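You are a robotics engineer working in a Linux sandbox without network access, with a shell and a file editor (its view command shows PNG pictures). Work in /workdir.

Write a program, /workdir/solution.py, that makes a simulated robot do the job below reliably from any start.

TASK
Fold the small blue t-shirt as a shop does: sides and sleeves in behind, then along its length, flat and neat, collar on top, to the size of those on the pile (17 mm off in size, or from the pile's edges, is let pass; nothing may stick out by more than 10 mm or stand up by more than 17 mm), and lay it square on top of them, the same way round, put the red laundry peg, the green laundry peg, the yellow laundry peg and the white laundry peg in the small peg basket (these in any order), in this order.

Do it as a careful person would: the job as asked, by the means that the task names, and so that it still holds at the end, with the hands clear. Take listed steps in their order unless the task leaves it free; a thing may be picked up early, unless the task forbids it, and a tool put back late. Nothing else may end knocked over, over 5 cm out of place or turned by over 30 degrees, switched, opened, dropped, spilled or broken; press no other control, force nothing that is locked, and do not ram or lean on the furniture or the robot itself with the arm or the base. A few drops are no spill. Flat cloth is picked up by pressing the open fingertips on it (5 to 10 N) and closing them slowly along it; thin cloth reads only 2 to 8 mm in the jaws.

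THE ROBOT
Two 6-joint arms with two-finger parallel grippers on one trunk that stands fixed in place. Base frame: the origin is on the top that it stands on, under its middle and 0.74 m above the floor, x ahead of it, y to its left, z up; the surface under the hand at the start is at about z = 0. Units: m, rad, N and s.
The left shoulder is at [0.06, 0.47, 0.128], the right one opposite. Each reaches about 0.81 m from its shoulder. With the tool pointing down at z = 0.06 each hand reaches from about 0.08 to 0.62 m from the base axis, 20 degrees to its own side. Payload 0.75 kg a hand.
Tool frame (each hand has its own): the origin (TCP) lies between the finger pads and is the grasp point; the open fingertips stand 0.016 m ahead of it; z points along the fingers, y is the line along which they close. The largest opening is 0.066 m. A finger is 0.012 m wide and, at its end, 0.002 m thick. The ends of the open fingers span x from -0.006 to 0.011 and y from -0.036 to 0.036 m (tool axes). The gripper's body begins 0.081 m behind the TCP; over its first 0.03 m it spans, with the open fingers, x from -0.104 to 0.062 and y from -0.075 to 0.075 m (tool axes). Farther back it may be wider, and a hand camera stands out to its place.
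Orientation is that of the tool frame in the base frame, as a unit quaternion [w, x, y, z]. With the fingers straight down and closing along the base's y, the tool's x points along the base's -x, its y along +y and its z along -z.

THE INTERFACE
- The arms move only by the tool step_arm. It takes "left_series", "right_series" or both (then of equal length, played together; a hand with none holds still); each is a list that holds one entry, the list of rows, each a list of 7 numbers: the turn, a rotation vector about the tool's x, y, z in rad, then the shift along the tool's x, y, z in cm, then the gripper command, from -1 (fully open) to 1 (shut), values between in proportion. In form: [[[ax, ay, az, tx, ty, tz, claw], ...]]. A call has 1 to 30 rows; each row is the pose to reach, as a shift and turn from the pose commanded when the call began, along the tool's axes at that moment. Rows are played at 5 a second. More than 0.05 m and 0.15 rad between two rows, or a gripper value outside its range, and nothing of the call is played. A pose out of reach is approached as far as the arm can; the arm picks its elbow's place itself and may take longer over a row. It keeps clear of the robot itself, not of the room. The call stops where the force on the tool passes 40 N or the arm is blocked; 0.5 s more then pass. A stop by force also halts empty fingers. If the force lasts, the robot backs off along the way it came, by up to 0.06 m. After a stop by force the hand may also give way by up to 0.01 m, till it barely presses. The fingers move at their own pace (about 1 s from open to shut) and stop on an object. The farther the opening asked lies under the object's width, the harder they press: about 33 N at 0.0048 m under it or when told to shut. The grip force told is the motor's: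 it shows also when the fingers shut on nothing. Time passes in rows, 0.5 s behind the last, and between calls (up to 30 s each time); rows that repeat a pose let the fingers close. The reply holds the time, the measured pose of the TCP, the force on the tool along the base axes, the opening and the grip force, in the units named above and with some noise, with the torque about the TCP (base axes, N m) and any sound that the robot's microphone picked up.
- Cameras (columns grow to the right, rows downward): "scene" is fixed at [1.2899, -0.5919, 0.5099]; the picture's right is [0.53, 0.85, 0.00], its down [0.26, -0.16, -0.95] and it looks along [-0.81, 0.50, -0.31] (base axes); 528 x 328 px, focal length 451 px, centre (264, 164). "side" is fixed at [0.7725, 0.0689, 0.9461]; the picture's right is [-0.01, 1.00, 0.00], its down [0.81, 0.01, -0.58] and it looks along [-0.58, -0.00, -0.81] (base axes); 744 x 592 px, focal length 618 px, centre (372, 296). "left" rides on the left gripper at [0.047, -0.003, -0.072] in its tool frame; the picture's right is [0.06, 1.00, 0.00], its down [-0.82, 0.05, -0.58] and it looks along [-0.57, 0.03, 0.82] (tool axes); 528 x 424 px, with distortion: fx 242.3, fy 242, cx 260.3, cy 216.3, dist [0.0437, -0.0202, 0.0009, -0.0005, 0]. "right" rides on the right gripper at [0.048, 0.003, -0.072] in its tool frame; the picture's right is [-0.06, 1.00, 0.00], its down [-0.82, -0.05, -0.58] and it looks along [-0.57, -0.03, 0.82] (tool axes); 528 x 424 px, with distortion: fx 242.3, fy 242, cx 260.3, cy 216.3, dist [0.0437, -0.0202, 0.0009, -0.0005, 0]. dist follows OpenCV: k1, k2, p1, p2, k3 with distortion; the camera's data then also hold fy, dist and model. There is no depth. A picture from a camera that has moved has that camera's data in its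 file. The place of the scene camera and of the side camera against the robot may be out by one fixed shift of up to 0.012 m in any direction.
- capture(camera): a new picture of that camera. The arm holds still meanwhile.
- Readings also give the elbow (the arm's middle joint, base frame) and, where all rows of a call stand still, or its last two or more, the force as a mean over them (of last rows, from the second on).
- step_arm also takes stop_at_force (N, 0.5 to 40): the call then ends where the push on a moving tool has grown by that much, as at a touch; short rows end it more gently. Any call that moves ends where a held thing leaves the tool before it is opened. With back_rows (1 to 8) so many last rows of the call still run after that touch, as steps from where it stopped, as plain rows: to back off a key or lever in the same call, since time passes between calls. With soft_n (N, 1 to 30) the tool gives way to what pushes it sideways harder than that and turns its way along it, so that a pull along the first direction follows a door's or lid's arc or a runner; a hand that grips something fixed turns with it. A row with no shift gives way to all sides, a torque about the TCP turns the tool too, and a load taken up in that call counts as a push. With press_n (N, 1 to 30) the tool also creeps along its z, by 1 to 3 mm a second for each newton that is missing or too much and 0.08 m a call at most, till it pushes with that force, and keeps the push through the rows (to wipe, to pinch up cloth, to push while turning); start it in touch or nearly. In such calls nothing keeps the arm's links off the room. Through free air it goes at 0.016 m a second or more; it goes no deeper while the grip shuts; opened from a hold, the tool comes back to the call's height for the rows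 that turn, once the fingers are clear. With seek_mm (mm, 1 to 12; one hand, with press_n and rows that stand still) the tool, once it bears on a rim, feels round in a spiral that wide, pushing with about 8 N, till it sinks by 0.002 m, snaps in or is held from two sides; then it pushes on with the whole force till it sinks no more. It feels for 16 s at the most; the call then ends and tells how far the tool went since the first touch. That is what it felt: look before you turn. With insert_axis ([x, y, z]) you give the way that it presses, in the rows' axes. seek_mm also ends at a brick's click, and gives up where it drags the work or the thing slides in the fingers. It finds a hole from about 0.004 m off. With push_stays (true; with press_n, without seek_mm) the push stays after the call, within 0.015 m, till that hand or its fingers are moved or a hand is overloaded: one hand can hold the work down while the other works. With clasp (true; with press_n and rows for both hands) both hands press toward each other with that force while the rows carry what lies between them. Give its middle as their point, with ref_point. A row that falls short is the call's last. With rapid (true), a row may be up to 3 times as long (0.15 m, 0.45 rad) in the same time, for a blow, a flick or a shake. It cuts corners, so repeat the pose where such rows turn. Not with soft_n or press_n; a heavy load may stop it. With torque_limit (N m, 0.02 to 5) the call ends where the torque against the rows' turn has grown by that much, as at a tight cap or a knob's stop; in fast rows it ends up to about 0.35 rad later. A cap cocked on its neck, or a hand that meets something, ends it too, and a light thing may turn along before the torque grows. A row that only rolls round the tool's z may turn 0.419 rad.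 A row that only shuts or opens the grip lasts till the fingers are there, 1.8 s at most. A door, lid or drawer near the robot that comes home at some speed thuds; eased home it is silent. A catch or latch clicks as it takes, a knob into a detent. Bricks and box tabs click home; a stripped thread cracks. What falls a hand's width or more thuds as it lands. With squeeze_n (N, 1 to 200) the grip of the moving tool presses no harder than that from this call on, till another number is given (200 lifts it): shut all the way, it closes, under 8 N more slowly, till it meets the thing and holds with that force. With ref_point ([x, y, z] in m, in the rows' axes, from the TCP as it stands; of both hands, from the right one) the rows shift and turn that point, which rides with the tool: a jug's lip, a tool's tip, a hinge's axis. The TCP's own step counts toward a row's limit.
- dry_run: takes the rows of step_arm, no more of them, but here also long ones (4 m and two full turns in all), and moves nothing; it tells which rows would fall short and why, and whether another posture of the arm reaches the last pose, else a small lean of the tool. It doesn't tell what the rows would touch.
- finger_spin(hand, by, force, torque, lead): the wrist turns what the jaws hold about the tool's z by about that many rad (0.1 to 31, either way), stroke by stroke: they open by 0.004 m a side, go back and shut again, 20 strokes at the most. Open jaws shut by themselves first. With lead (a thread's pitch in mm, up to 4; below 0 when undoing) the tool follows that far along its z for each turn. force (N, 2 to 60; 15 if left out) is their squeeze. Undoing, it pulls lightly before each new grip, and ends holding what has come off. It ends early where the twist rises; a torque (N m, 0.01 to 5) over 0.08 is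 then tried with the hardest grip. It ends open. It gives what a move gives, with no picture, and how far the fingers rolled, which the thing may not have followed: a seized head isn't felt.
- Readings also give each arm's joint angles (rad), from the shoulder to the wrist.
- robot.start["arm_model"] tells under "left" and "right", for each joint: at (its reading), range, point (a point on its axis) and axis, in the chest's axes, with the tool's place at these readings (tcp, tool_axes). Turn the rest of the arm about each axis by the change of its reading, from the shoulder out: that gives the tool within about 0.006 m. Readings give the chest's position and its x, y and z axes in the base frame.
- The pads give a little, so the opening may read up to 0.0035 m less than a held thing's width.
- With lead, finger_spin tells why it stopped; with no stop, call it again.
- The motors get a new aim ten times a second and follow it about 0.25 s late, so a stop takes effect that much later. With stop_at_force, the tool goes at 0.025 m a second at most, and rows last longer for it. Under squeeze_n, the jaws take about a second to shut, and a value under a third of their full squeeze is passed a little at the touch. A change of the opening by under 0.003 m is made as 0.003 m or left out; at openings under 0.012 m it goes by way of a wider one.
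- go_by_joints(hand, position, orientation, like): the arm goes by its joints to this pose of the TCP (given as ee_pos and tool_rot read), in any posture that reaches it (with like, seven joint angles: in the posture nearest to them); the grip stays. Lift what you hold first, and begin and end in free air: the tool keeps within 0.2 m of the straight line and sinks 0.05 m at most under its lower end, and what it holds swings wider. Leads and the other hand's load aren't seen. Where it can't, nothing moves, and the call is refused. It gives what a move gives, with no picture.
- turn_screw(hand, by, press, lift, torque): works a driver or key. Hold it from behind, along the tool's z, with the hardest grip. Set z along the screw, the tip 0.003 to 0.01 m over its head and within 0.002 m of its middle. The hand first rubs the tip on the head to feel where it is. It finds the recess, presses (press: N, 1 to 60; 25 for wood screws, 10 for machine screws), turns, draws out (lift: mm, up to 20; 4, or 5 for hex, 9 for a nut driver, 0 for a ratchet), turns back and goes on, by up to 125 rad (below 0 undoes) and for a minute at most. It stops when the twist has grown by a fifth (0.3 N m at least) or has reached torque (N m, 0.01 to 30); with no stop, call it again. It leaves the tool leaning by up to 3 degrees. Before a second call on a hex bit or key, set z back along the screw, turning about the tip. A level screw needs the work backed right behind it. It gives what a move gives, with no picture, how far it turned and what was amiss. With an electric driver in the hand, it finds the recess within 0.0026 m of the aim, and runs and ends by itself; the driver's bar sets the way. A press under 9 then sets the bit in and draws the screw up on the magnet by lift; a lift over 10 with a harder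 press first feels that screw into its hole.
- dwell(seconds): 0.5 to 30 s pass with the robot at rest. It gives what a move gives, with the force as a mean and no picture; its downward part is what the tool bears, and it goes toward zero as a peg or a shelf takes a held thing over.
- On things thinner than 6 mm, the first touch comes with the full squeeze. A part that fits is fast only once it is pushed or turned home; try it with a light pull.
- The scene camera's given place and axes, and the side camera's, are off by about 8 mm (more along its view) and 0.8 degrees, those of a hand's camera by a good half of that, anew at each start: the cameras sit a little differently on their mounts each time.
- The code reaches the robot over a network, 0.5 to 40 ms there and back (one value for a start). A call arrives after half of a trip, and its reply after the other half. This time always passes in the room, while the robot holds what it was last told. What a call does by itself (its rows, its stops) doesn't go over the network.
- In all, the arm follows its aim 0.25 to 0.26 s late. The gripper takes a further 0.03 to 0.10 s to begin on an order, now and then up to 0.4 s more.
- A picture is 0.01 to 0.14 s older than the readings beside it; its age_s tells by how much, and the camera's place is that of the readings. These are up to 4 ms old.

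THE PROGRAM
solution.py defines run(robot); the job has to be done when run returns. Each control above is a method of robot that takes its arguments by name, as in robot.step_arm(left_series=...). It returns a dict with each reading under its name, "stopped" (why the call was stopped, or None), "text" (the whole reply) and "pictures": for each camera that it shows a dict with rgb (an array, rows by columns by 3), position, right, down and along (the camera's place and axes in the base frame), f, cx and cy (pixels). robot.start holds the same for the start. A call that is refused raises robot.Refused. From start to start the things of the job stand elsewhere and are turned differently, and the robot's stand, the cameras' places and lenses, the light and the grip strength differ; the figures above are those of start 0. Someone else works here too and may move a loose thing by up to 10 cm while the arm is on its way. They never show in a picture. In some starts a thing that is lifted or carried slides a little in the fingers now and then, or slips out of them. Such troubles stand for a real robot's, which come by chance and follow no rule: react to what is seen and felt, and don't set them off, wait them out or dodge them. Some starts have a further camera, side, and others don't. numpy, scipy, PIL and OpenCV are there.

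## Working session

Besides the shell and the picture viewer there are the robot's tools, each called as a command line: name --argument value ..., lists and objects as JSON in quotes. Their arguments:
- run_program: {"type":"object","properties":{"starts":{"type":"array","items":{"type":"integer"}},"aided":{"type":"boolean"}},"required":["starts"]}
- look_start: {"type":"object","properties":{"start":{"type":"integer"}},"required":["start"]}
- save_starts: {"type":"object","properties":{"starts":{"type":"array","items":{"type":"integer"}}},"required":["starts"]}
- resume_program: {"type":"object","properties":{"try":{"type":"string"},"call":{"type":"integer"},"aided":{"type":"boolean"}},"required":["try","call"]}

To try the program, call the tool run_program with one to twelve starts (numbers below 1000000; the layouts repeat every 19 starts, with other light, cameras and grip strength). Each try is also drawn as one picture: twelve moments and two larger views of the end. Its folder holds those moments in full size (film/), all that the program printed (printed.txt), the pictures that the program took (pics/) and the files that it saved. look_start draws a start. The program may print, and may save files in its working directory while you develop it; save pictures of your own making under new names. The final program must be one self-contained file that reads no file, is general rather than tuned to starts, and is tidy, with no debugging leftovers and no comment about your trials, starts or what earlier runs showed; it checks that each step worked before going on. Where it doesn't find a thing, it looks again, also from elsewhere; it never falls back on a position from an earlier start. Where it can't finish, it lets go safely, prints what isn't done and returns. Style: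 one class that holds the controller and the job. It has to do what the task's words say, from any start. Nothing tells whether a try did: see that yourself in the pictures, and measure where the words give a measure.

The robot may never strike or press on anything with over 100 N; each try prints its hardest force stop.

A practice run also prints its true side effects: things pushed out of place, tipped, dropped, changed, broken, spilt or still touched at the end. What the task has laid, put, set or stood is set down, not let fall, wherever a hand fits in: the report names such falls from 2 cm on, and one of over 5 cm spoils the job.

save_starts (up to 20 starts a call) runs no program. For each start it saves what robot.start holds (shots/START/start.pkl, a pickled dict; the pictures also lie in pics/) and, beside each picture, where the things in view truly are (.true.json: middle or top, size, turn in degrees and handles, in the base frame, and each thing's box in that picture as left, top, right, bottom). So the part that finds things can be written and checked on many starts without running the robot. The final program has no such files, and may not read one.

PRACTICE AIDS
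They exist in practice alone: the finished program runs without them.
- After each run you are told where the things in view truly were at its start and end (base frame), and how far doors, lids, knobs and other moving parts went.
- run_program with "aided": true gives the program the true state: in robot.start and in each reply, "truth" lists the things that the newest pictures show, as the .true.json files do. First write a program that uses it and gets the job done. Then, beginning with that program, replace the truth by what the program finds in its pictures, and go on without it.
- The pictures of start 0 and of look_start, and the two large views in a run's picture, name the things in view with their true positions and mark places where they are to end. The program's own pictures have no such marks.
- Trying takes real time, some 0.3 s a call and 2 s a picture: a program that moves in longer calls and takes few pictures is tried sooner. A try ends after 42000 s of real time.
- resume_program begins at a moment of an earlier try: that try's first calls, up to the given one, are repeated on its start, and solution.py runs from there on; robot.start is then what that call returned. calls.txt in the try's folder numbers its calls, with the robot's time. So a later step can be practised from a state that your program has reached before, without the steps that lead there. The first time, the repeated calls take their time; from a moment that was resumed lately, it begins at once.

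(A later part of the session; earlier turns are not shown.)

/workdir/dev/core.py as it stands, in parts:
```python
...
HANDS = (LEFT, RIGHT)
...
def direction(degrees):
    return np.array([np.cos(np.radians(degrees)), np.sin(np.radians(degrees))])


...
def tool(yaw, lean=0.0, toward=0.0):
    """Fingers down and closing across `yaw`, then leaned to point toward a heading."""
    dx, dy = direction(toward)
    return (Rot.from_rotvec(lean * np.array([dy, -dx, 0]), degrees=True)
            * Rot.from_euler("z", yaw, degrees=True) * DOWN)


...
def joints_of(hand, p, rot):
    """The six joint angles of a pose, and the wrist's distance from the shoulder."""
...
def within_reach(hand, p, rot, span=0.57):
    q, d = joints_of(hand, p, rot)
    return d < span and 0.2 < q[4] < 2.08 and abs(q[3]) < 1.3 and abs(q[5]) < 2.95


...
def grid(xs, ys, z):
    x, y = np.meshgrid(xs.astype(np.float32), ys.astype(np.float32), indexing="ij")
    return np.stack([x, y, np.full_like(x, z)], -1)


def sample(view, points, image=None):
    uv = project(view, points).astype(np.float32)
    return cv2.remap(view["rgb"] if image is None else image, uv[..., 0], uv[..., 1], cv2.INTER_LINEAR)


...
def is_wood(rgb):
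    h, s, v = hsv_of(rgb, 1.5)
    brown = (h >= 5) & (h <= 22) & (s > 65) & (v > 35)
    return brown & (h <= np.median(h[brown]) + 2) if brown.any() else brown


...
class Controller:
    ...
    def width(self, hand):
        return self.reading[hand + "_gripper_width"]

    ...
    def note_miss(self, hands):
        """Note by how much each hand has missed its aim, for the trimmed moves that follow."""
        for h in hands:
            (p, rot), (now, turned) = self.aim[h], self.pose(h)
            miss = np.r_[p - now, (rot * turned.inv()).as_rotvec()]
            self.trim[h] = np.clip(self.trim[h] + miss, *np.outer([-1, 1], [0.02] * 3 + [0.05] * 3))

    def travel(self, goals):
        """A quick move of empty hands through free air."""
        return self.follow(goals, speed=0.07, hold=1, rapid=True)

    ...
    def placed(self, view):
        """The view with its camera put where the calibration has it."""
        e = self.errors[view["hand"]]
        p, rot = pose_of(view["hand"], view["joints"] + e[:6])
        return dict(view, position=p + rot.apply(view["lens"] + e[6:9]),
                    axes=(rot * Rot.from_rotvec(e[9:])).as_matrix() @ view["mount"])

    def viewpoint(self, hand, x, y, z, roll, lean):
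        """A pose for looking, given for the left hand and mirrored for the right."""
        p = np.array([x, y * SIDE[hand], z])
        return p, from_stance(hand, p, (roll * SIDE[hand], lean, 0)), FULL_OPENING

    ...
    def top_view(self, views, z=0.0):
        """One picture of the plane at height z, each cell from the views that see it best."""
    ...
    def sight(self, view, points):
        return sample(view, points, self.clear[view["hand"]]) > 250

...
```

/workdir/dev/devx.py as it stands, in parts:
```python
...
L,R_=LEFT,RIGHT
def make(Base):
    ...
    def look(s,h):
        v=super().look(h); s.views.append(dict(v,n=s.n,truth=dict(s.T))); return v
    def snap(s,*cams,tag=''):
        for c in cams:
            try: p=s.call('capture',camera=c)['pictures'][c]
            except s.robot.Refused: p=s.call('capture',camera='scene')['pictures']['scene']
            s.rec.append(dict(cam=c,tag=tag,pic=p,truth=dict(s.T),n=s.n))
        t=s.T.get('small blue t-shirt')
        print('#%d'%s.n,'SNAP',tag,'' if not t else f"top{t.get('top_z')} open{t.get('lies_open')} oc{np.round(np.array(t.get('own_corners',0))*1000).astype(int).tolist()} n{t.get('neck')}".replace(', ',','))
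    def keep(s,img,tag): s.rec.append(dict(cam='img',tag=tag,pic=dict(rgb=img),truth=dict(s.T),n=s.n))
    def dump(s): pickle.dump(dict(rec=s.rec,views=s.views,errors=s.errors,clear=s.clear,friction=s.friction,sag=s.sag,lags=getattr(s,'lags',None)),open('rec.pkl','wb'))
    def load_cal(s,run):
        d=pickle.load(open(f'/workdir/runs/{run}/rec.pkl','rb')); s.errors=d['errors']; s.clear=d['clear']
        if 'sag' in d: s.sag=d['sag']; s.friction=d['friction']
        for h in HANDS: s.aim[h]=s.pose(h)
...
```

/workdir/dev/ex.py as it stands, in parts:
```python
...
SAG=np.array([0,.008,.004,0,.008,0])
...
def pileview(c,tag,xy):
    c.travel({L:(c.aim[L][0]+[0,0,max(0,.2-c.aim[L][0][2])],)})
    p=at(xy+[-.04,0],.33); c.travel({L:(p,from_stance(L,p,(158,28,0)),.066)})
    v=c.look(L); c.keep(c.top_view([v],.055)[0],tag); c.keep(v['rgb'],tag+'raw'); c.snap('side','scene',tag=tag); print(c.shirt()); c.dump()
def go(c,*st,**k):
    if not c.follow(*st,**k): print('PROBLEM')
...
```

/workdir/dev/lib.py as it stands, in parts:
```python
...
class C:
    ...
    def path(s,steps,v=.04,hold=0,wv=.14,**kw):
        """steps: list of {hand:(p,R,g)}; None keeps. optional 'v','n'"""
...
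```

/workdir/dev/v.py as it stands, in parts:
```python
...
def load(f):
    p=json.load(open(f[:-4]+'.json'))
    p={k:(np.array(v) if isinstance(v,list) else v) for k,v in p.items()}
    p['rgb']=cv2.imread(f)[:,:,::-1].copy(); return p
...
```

View /workdir/dev/b.png

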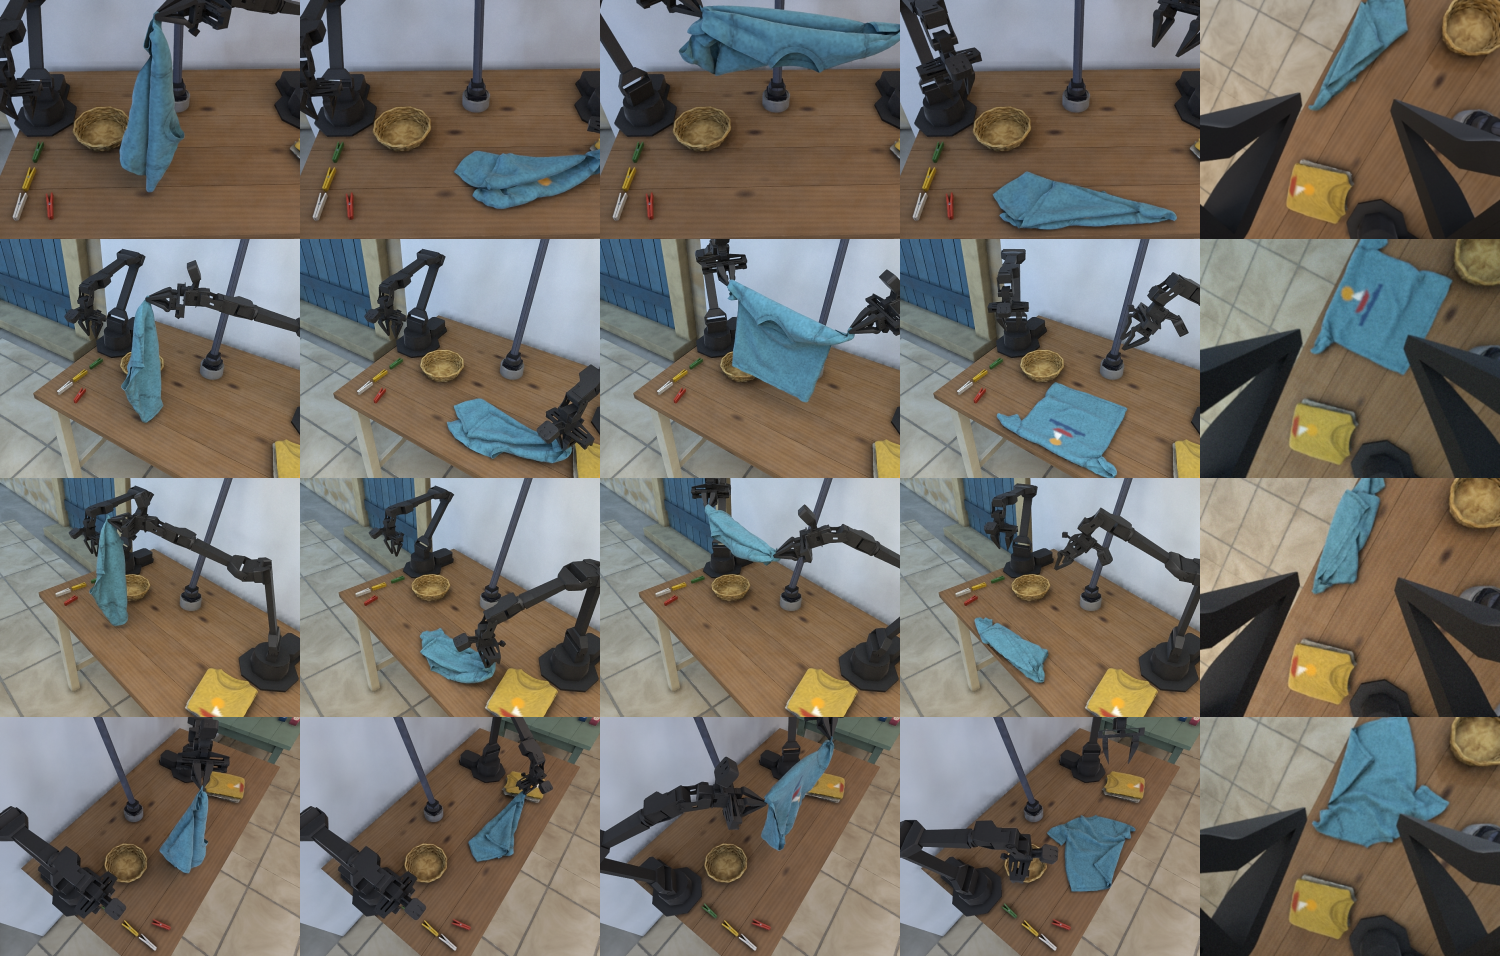

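View /workdir/dev/a.png

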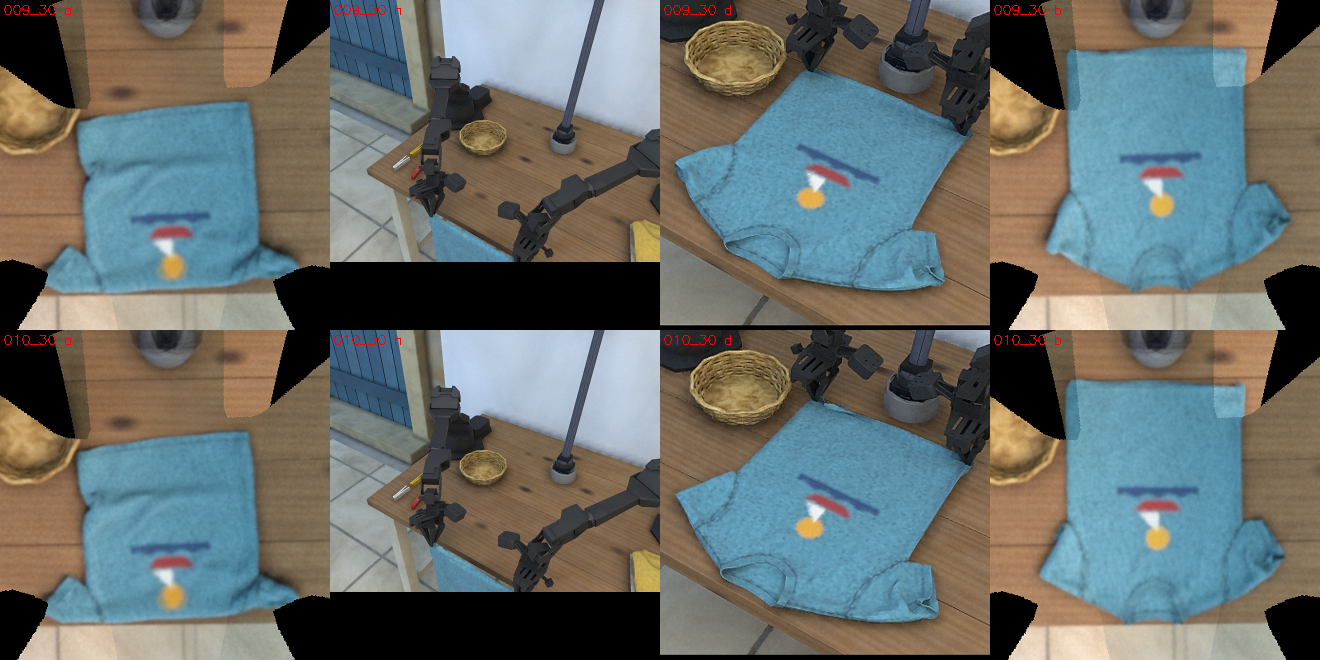

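```bash
cd /workdir
cat > solution.py <<'E'
import sys; sys.path.insert(0,'/workdir/dev')
from ex import *
def run(robot):
    c=make(Controller)(robot); c.load_cal('008_start30'); c.sag={h:SAG for h in HANDS}
    p=np.array([.50,.02,.20]); c.travel({R_:(p,tool(100,55,115),.066)})
    def rl(tag): c.keep(c.look(R_)['rgb'],tag); c.snap('side',tag=tag)
    e=np.array([.195,.093]); hd=90; LEAN=30; D=.032
    def rot(hd,lean=LEAN): return tool(hd-90,lean,hd+180)
    def jaw(w,z0): return at(e+direction(hd)*(-D+w/2*np.cos(np.radians(LEAN))),z0+w/2*np.sin(np.radians(LEAN)))
    w=.062
    c.travel({L:(jaw(w,.1),rot(hd),w)}); go(c,{L:(jaw(w,.025),)},hold=1,speed=.025); c.note_miss([L]); f0=c.reading['left_ft_force'][2]
    go(c,{L:(jaw(w,0),)},speed=.015,trimmed=True); z0=-np.clip((5-(c.reading['left_ft_force'][2]-f0))/2500,-.002,.003)
    go(c,{L:(jaw(.012,z0),None,.012),'rows':5,'ramp':True},{L:(jaw(.008,z0+.001),None,0.)},{L:(jaw(.008,.02),),'rows':2},trimmed=True)
    if c.width(L)<.002: return c.dump()
    pc=np.array([.306,.459]); ph=108; d=direction(ph); edge=pc-d*.0945
    def W(xy,z,h,lean=LEAN): return {L:(at(xy,z),rot(h,lean))}
    go(c,W(e+[0,-.04],.09,90,28),W(e+[0,-.05],.18,90,15),speed=.025); rl('t0')
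    go(c,W(edge-.07*d,.175,ph,15),speed=.025); rl('t1')
    go(c,W(edge+.06*d,.167,ph,25),W(edge+.095*d,.142,ph,35),speed=.02); rl('t2')
    go(c,W(edge+.128*d,.107,ph,40),W(edge+.150*d,.077,ph,43),W(edge+.162*d,.054,ph,45),speed=.02); rl('t3'); end=edge+.162*d
    go(c,{L:(None,None,.024)},W(end+.05*d,.06,ph,42),W(end+.07*d,.13,ph,42),speed=.02)
    pileview(c,'e',pc); rl('e2'); c.dump(); print(c.T['folded yellow t-shirt'])
E
```

```text
(no output)
```

resume_program --try "019_start30" --call 164 --aided true

```text
start 30: the program ran to its end; ended at 253 s after 29 calls; force stops 0; side effects: none; picture: runs/021_start30/film.png
truly, at the start (base frame, m): small blue t-shirt middle [0.278, 0.207, 0.033], its own corners (two of the hem, then the upper outer ends) [[0.253, 0.145, 0.002], [0.279, 0.166, 0.001], [0.284, 0.281, 0.001], [0.278, 0.123, 0.001]], the middle of its top edge [0.231, 0.176, 0.03], 21% lying open; red laundry peg middle [0.431, -0.376, 0.008], turned -166.0 degrees; small peg basket top [0.16, -0.257, 0.006], turned -103.0 degrees; green laundry peg middle [0.375, -0.272, 0.008], turned -67.0 degrees; yellow laundry peg middle [0.439, -0.156, 0.008], turned -151.0 degrees; white laundry peg middle [0.319, -0.145, 0.008], turned -82.0 degrees; small peg basket middle [0.16, -0.257, 0.027], turned 77.0 degrees
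truly, at the end (base frame, m): small blue t-shirt middle [0.314, 0.431, 0.056], its own corners (two of the hem, then the upper outer ends) [[0.239, 0.375, 0.051], [0.229, 0.45, 0.053], [0.305, 0.372, 0.064], [0.353, 0.368, 0.051]], the middle of its top edge [0.209, 0.403, 0.043], 26% lying open; red laundry peg middle [0.431, -0.376, 0.008], turned -166.0 degrees; small peg basket top [-0.084, -0.202, 0.006], turned -106.0 degrees; green laundry peg middle [0.239, -0.456, 0.008], turned 178.0 degrees; yellow laundry peg middle [0.341, -0.458, 0.008], turned 179.0 degrees; white laundry peg middle [0.432, -0.457, 0.008], turned 180.0 degrees; folded yellow t-shirt middle [0.306, 0.459, 0.031], turned 108.0 degrees; folded cream t-shirt middle [0.297, 0.448, 0.01], turned 105.0 degrees
```

```bash
cd /workdir; d=$(ls -d runs/* | tail -1); echo $d; tail -1 $d/calls.txt; grep -v rapid $d/log.txt | cut -c1-330 | tail -18; python dev/w.py 330 "$(basename $d)" t0:side:z.2,t1:side:z.2,t1:img:f,t2:img:f,t3:img:f,e2:img:f,e:img:p,eraw:img:f 4
```

```text
runs/021_start30
193 252.9 s capture
#2 go_by_joints real 1 t 225.8   
#5 go_by_joints real 1 t 230.1   
#7 step_arm real 1 t 233.4    | l [191,90,36] e[-4,3,-4] r[1.0,0.7,-0.8] F[-0.7,-0.9,5.6] w62.0 g0.0
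#8 step_arm real 1 t 234.3    | l [198,89,17] e[3,1,1] r[-0.3,-0.1,0.7] F[-0.1,5.7,16.6] w62.0 g0.0
#9 step_arm real 47 t 237.0    | l [197,63,20] e[2,-1,-2] r[0.4,0.0,0.8] F[0.1,-1.1,-8.7] w4.8 g32.8
#10 step_arm real 43 t 238.9    | l [194,44,174] e[-1,1,-6] r[0.9,0.6,0.1] F[-4.0,11.2,-3.9] w4.8 g33.1
#12 SNAP t0 top0.192 open0.14 oc[[106,12,59],[127,60,121],[170,3,36],[208,30,24]] n[0.094,0.042,0.079]
#13 step_arm real 30 t 242.2    | l [352,304,172] e[-5,2,-3] r[0.4,0.9,-0.7] F[-4.7,1.5,-6.1] w4.4 g32.7
#15 SNAP t1 top0.189 open0.14 oc[[279,241,57],[289,300,115],[342,256,34],[368,291,21]] n[0.261,0.27,0.075]
#16 step_arm real 34 t 244.8    | l [302,458,140] e[-4,-2,-2] r[-0.1,0.4,-0.5] F[-0.3,-2.2,3.0] w4.4 g33.2
#18 SNAP t2 top0.154 open0.21 oc[[247,347,53],[249,423,81],[314,341,45],[353,353,23]] n[0.228,0.382,0.052]
#19 step_arm real 102 t 246.8    | l [284,521,54] e[-2,-2,0] r[-0.4,0.2,-0.6] F[0.7,-0.5,6.5] w4.4 g33.4
#21 SNAP t3 top0.09 open0.25 oc[[239,376,51],[229,451,54],[305,374,64],[352,369,53]] n[0.21,0.404,0.043]
#22 step_arm real 30 t 249.3    | l [261,590,128] e[-2,0,-2] r[-0.5,0.6,0.1] F[2.4,0.9,-7.7] w23.6 g0.0
#27 SNAP e top0.084 open0.26 oc[[239,375,51],[229,450,53],[305,372,64],[353,368,51]] n[0.209,0.403,0.043]
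{'name': 'small blue t-shirt', 'centre': [0.314, 0.431, 0.056], 'corners': [[0.423, 0.389, 0.059], [0.348, 0.546, 0.049], [0.182, 0.451, 0.049], [0.254, 0.309, 0.063]], 'top_z': 0.084, 'own_corners': [[0.239, 0.375, 0.051], [0.229, 0.45, 0.053], [0.305, 0.372, 0.064], [0.353, 0.368, 0.051]], 'lies_open': 0.26, 'neck': [0.209, 0.
#29 SNAP e2 top0.084 open0.26 oc[[239,375,51],[229,450,53],[305,372,64],[353,368,51]] n[0.209,0.403,0.043]
{'name': 'folded yellow t-shirt', 'centre': [0.306, 0.459, 0.031], 'size': [0.189, 0.229, 0.021], 'yaw': 108.0, 'tilt': 0, 'foot_top_z': [0.021, 0.042]}
```

View /workdir/dev/a.png

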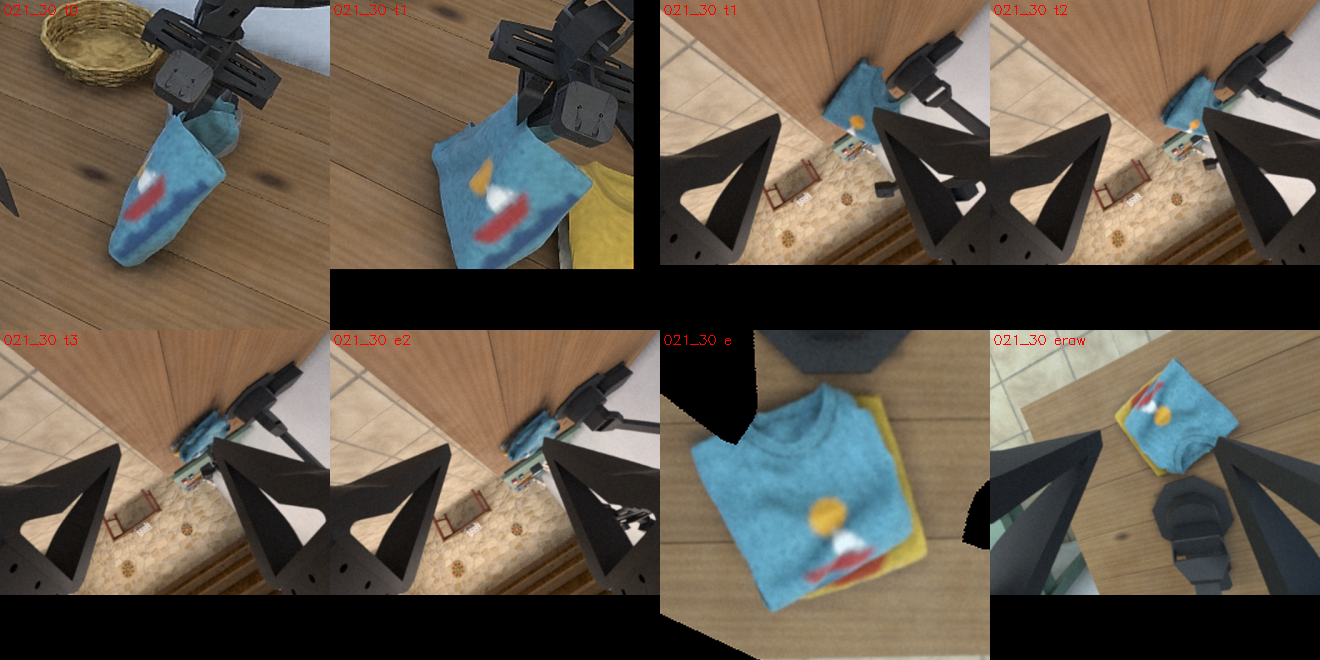

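```bash
cd /workdir
cat > dev/t4.py <<'E'
import sys;sys.path.insert(0,'/workdir/dev')
from core import *
import pickle,glob
ims=[]
for f in sorted(glob.glob('/workdir/runs/008_*/rec.pkl')):
    d=pickle.load(open(f,'rb')); c=Controller.__new__(Controller); c.errors=d['errors']; c.clear=d['clear']
    V=[c.placed(v) for v in d['views']]
    pts=grid(np.arange(.1,.44,.006),np.arange(-.5,.5,.006),0)
    for h in HANDS:
        M=[]
        for v in V:
            if v['hand']==h:
                px=sample(v,pts)[c.sight(v,pts)]; w=is_wood(px[None])[0]; M.append(np.median(px[w],0))
        M=np.array(M); print(f[14:-8],h,np.median(M,0),'R',M[:,0].astype(int),'B/R',np.round(M[:,2]/M[:,0],2)[:6])
        g=np.array([150,110,75])/np.median(M,0)
        for v in V:
            if v['hand']==h: v['rgb']=np.clip(v['rgb']*g,0,255).astype(np.uint8)
    ims.append(cv2.resize(c.top_view(V,.008)[0],None,fx=.62,fy=.62,interpolation=cv2.INTER_AREA))
cv2.imwrite('dev/a.png',np.vstack([np.hstack(ims[i:i+2]) for i in (0,2,4)])[:,:,::-1])
E
python dev/t4.py
```

```text
008_start1 left [113.5  90.5  66.5] R [103 113 105 115 115 115 106 106 129 114 104 115] B/R [0.58 0.58 0.58 0.58 0.59 0.58]
008_start1 right [133.  102.5  75. ] R [138 138 134 151 126 137 131 132 126 130 136 119] B/R [0.57 0.57 0.55 0.57 0.55 0.56]
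008_start16 left [145.  112.5  81.5] R [127 144 142 147 146 140 134 149 162 151 137 150] B/R [0.56 0.56 0.56 0.56 0.57 0.56]
008_start16 right [138.5  108.25  80.  ] R [142 140 127 137 141 130 149 123 133 132 142 142] B/R [0.58 0.59 0.58 0.58 0.57 0.56]
008_start17 left [162.  132.5  97. ] R [161 166 155 145 148 166 150 163 164 159 174 166] B/R [0.6  0.6  0.57 0.58 0.59 0.58]
008_start17 right [153. 128.  96.] R [153 174 163 157 162 150 150 168 140 148 146 153] B/R [0.63 0.65 0.62 0.64 0.61 0.63]
008_start18 left [132.5 100.5  74. ] R [132 119 113 135 118 126 120 134 136 133 133 148] B/R [0.56 0.55 0.55 0.56 0.56 0.56]
008_start18 right [129.5 104.   79. ] R [125 127 120 137 131 129 125 131 118 131 133 130] B/R [0.62 0.62 0.6  0.62 0.6  0.61]
008_start30 left [114.5  97.   74.5] R [115 114 114 113 108 117 123 126 133 113 114 116] B/R [0.65 0.65 0.65 0.64 0.66 0.64]
008_start30 right [149. 112.  83.] R [145 155 158 156 156 147 152 150 143 148 142 139] B/R [0.55 0.57 0.55 0.56 0.55 0.54]
008_start8 left [nan nan nan] R [                 134                  138 -9223372036854775808
                  140                   94                  135
                  135                  151                  152
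                  149                  134                  143] B/R [0.49 0.51  nan 0.47 0.64 0.49]
008_start8 right [119.5  95.   72. ] R [117 119 120 118 125 125 124 136 118 114 121 119] B/R [0.61 0.61 0.6  0.6  0.6  0.58]
numpy/_core/fromnumeric.py:3860: RuntimeWarning: Mean of empty slice.
  return _methods._mean(a, axis=axis, dtype=dtype,
numpy/_core/_methods.py:136: RuntimeWarning: invalid value encountered in divide
  ret = um.true_divide(
/workdir/dev/t4.py:14: RuntimeWarning: invalid value encountered in cast
  M=np.array(M); print(f[14:-8],h,np.median(M,0),'R',M[:,0].astype(int),'B/R',np.round(M[:,2]/M[:,0],2)[:6])
/workdir/dev/t4.py:17: RuntimeWarning: invalid value encountered in cast
  if v['hand']==h: v['rgb']=np.clip(v['rgb']*g,0,255).astype(np.uint8)
```

View /workdir/dev/a.png

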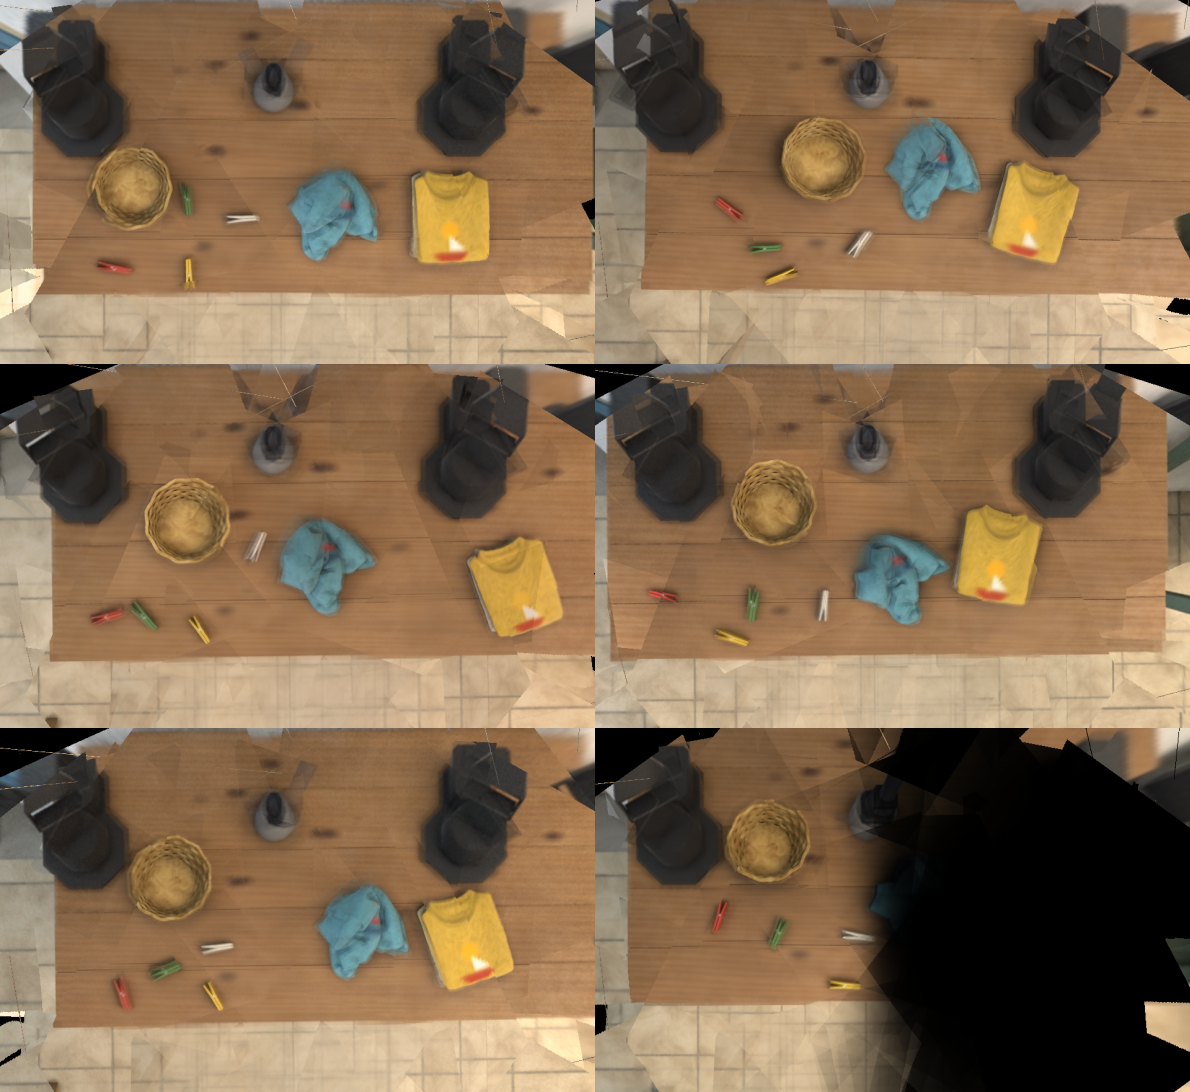

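```bash
cd /workdir; python - <<'E'
import json,glob,numpy as np
for s in range(19):
    T={}
    for f in glob.glob(f'shots/{s}/pics/*.true.json'):
        for t in json.load(open(f))['things']:
            if 'centre' in t: T[t['name']]=t
    y=T.get('folded yellow t-shirt'); b=T.get('small peg basket'); h=T.get('small blue t-shirt'); cr=T.get('folded cream t-shirt')
    o=''
    if y:
        a=np.radians(y['yaw']-90); ymin=y['centre'][1]-.0945*abs(np.cos(a))-.1145*abs(np.sin(a))
        o=f"pile {y['centre'][:2]} hd {y['yaw']-90:.0f} ymin {ymin:.2f} cream {np.round(np.subtract(cr['centre'],y['centre'])[:2]*1000) if cr else ''} {cr['yaw']-y['yaw'] if cr else ''}"
    print(s,o,'bk',b and b['centre'][:2],'heap',h and h['centre'][:2],'pegs',[tuple(round(100*x) for x in t['centre'][:2]) for n,t in T.items() if 'laundry' in n])
E
cat > dev/t5.py <<'E'
import sys;sys.path.insert(0,'/workdir/dev')
from core import *
import pickle,itertools
d=pickle.load(open('/workdir/runs/008_start30/rec.pkl','rb')); c=Controller.__new__(Controller); c.errors={h:np.zeros(12) for h in HANDS}; c.clear=d['clear']
pts=grid(np.arange(.04,.56,.02),np.arange(-.36,.37,.02),0); res=[]
base={h:[v for v in d['views'] if v['hand']==h][0] for h in HANDS}
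C={}
for x,y,z,roll,lean in itertools.product((.2,.26,.32),(.16,.2,.25),(.40,.45),(-158,-120,-90,90,120,158),(25,35,45,55)):
    Q=[];ok=True
    for h in HANDS:
        p,r,_=c.viewpoint(h,x,y,z,roll,lean)
        if not within_reach(h,p,r,.56): ok=False;break
        v=c.placed(dict(base[h],joints=joints_of(h,p,r)[0])); Q.append(c.sight(v,pts))
    if ok: res.append(((Q[0]|Q[1]).mean(),(Q[0]&Q[1]).mean(),x,y,z,roll,lean,np.round(v['position'],2)))
for r in sorted(res,key=lambda r:-r[0]-.1*r[1])[:14]: print(r)
E
python dev/t5.py
```

```text
0 pile [0.314, 0.522] hd 3 ymin 0.42 cream [-11.  -6.] -2.0 bk [0.159, -0.218] heap [0.311, 0.153] pegs [(37, -39), (34, -30), (32, -20), (44, -5)]
1 pile [0.317, 0.43] hd 1 ymin 0.33 cream [-10.  -4.] -2.0 bk [0.25, -0.341] heap [0.305, 0.146] pegs [(44, -39), (28, -21), (46, -21), (32, -8)]
2 pile [0.307, 0.543] hd -30 ymin 0.40 cream [-9. -3.] -3.0 bk [0.127, -0.208] heap [0.247, 0.202] pegs [(34, -28), (44, -30), (42, -21), (35, -10)]
3 pile [0.359, 0.476] hd 10 ymin 0.36 cream [-11. -12.] -3.0 bk [0.205, -0.214] heap [0.346, 0.126] pegs [(32, -42), (40, -32), (39, -22), (40, -15)]
4  bk [0.163, -0.274] heap [0.237, 0.077] pegs [(41, -32), (44, -25), (31, -28), (41, -11)]
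5 pile [0.303, 0.367] hd 0 ymin 0.27 cream [-10.  -3.] -3.0 bk [0.107, -0.212] heap [0.328, 0.038] pegs [(33, -48), (42, -40), (28, -33), (42, -29)]
6  bk [0.207, -0.194] heap [0.294, 0.206] pegs [(39, -36), (44, -27), (43, -18), (42, 3)]
7 pile [0.337, 0.403] hd -1 ymin 0.31 cream [-10.  -2.] -3.0 bk [0.135, -0.188] heap [0.302, 0.192] pegs [(28, -19), (42, -25), (46, -17), (42, 6)]
8 pile [0.299, 0.395] hd -3 ymin 0.29 cream [-10.   0.] -3.0 bk [0.082, -0.247] heap [0.199, 0.111] pegs [(25, -36), (29, -22), (42, -6), (30, -2)]
9  bk [0.215, -0.223] heap [0.337, 0.1] pegs [(47, -39), (41, -30), (39, -14), (47, -7)]
10  bk [0.2, -0.183] heap [0.313, 0.108] pegs [(35, -36), (42, -28), (41, -21), (44, -11)]
11  bk [0.16, -0.257] heap [0.278, 0.207] pegs [(43, -38), (38, -27), (44, -16), (32, -14)]
12  bk [0.218, -0.185] heap [0.258, 0.165] pegs [(39, -42), (44, -29), (48, -22), (46, -3)]
13  bk [0.183, -0.258] heap [0.231, 0.169] pegs [(45, -22), (37, -28), (35, -12), (39, -2)]
14  bk [0.177, -0.234] heap [0.272, 0.182] pegs [(39, -33), (47, -19), (35, -23), (40, -12)]
15 pile [0.297, 0.403] hd -4 ymin 0.30 cream [-10.   1.] -3.0 bk [0.111, -0.248] heap [0.255, 0.1] pegs [(21, -41), (35, -40), (33, -18), (34, -30)]
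16 pile [0.307, 0.403] hd -15 ymin 0.28 cream [-10.   0.] -3.0 bk [0.191, -0.117] heap [0.203, 0.155] pegs [(31, -33), (40, -25), (47, -21), (39, -2)]
17  bk [0.182, -0.211] heap [0.274, 0.116] pegs [(40, -40), (40, -32), (44, -18), (23, -4)]
18 pile [0.264, 0.312] hd -11 ymin 0.20 cream [-10.   2.] -3.0 bk [0.147, -0.229] heap [0.306, 0.066] pegs [(35, -50), (38, -28), (46, -33), (38, -11)]
(np.float64(1.0), np.float64(0.8482328482328483), 0.2, 0.2, 0.45, 158, 45, array([ 0.18, -0.21,  0.53]))
(np.float64(1.0), np.float64(0.8440748440748441), 0.2, 0.16, 0.45, 158, 45, array([ 0.18, -0.17,  0.53]))
(np.float64(1.0), np.float64(0.8212058212058212), 0.2, 0.25, 0.45, -158, 45, array([ 0.21, -0.28,  0.53]))
(np.float64(1.0), np.float64(0.8087318087318087), 0.2, 0.25, 0.4, 158, 55, array([ 0.17, -0.27,  0.48]))
(np.float64(1.0), np.float64(0.8004158004158004), 0.2, 0.25, 0.4, -158, 45, array([ 0.21, -0.28,  0.48]))
(np.float64(1.0), np.float64(0.8004158004158004), 0.26, 0.25, 0.45, -158, 35, array([ 0.27, -0.27,  0.53]))
(np.float64(1.0), np.float64(0.7983367983367984), 0.2, 0.25, 0.45, 158, 55, array([ 0.17, -0.27,  0.53]))
(np.float64(0.998960498960499), np.float64(0.7848232848232848), 0.2, 0.16, 0.4, 158, 45, array([ 0.18, -0.17,  0.48]))
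(np.float64(1.0), np.float64(0.7702702702702703), 0.26, 0.2, 0.45, -158, 35, array([ 0.27, -0.22,  0.53]))
(np.float64(1.0), np.float64(0.7661122661122661), 0.26, 0.2, 0.45, 158, 45, array([ 0.24, -0.21,  0.53]))
(np.float64(1.0), np.float64(0.761954261954262), 0.26, 0.16, 0.4, 158, 45, array([ 0.24, -0.17,  0.48]))
(np.float64(1.0), np.float64(0.760914760914761), 0.26, 0.25, 0.4, -158, 35, array([ 0.27, -0.27,  0.48]))
(np.float64(1.0), np.float64(0.7338877338877339), 0.26, 0.16, 0.45, -158, 35, array([ 0.27, -0.18,  0.53]))
(np.float64(0.9968814968814969), np.float64(0.7598752598752598), 0.2, 0.2, 0.45, -158, 45, array([ 0.21, -0.23,  0.53]))
```

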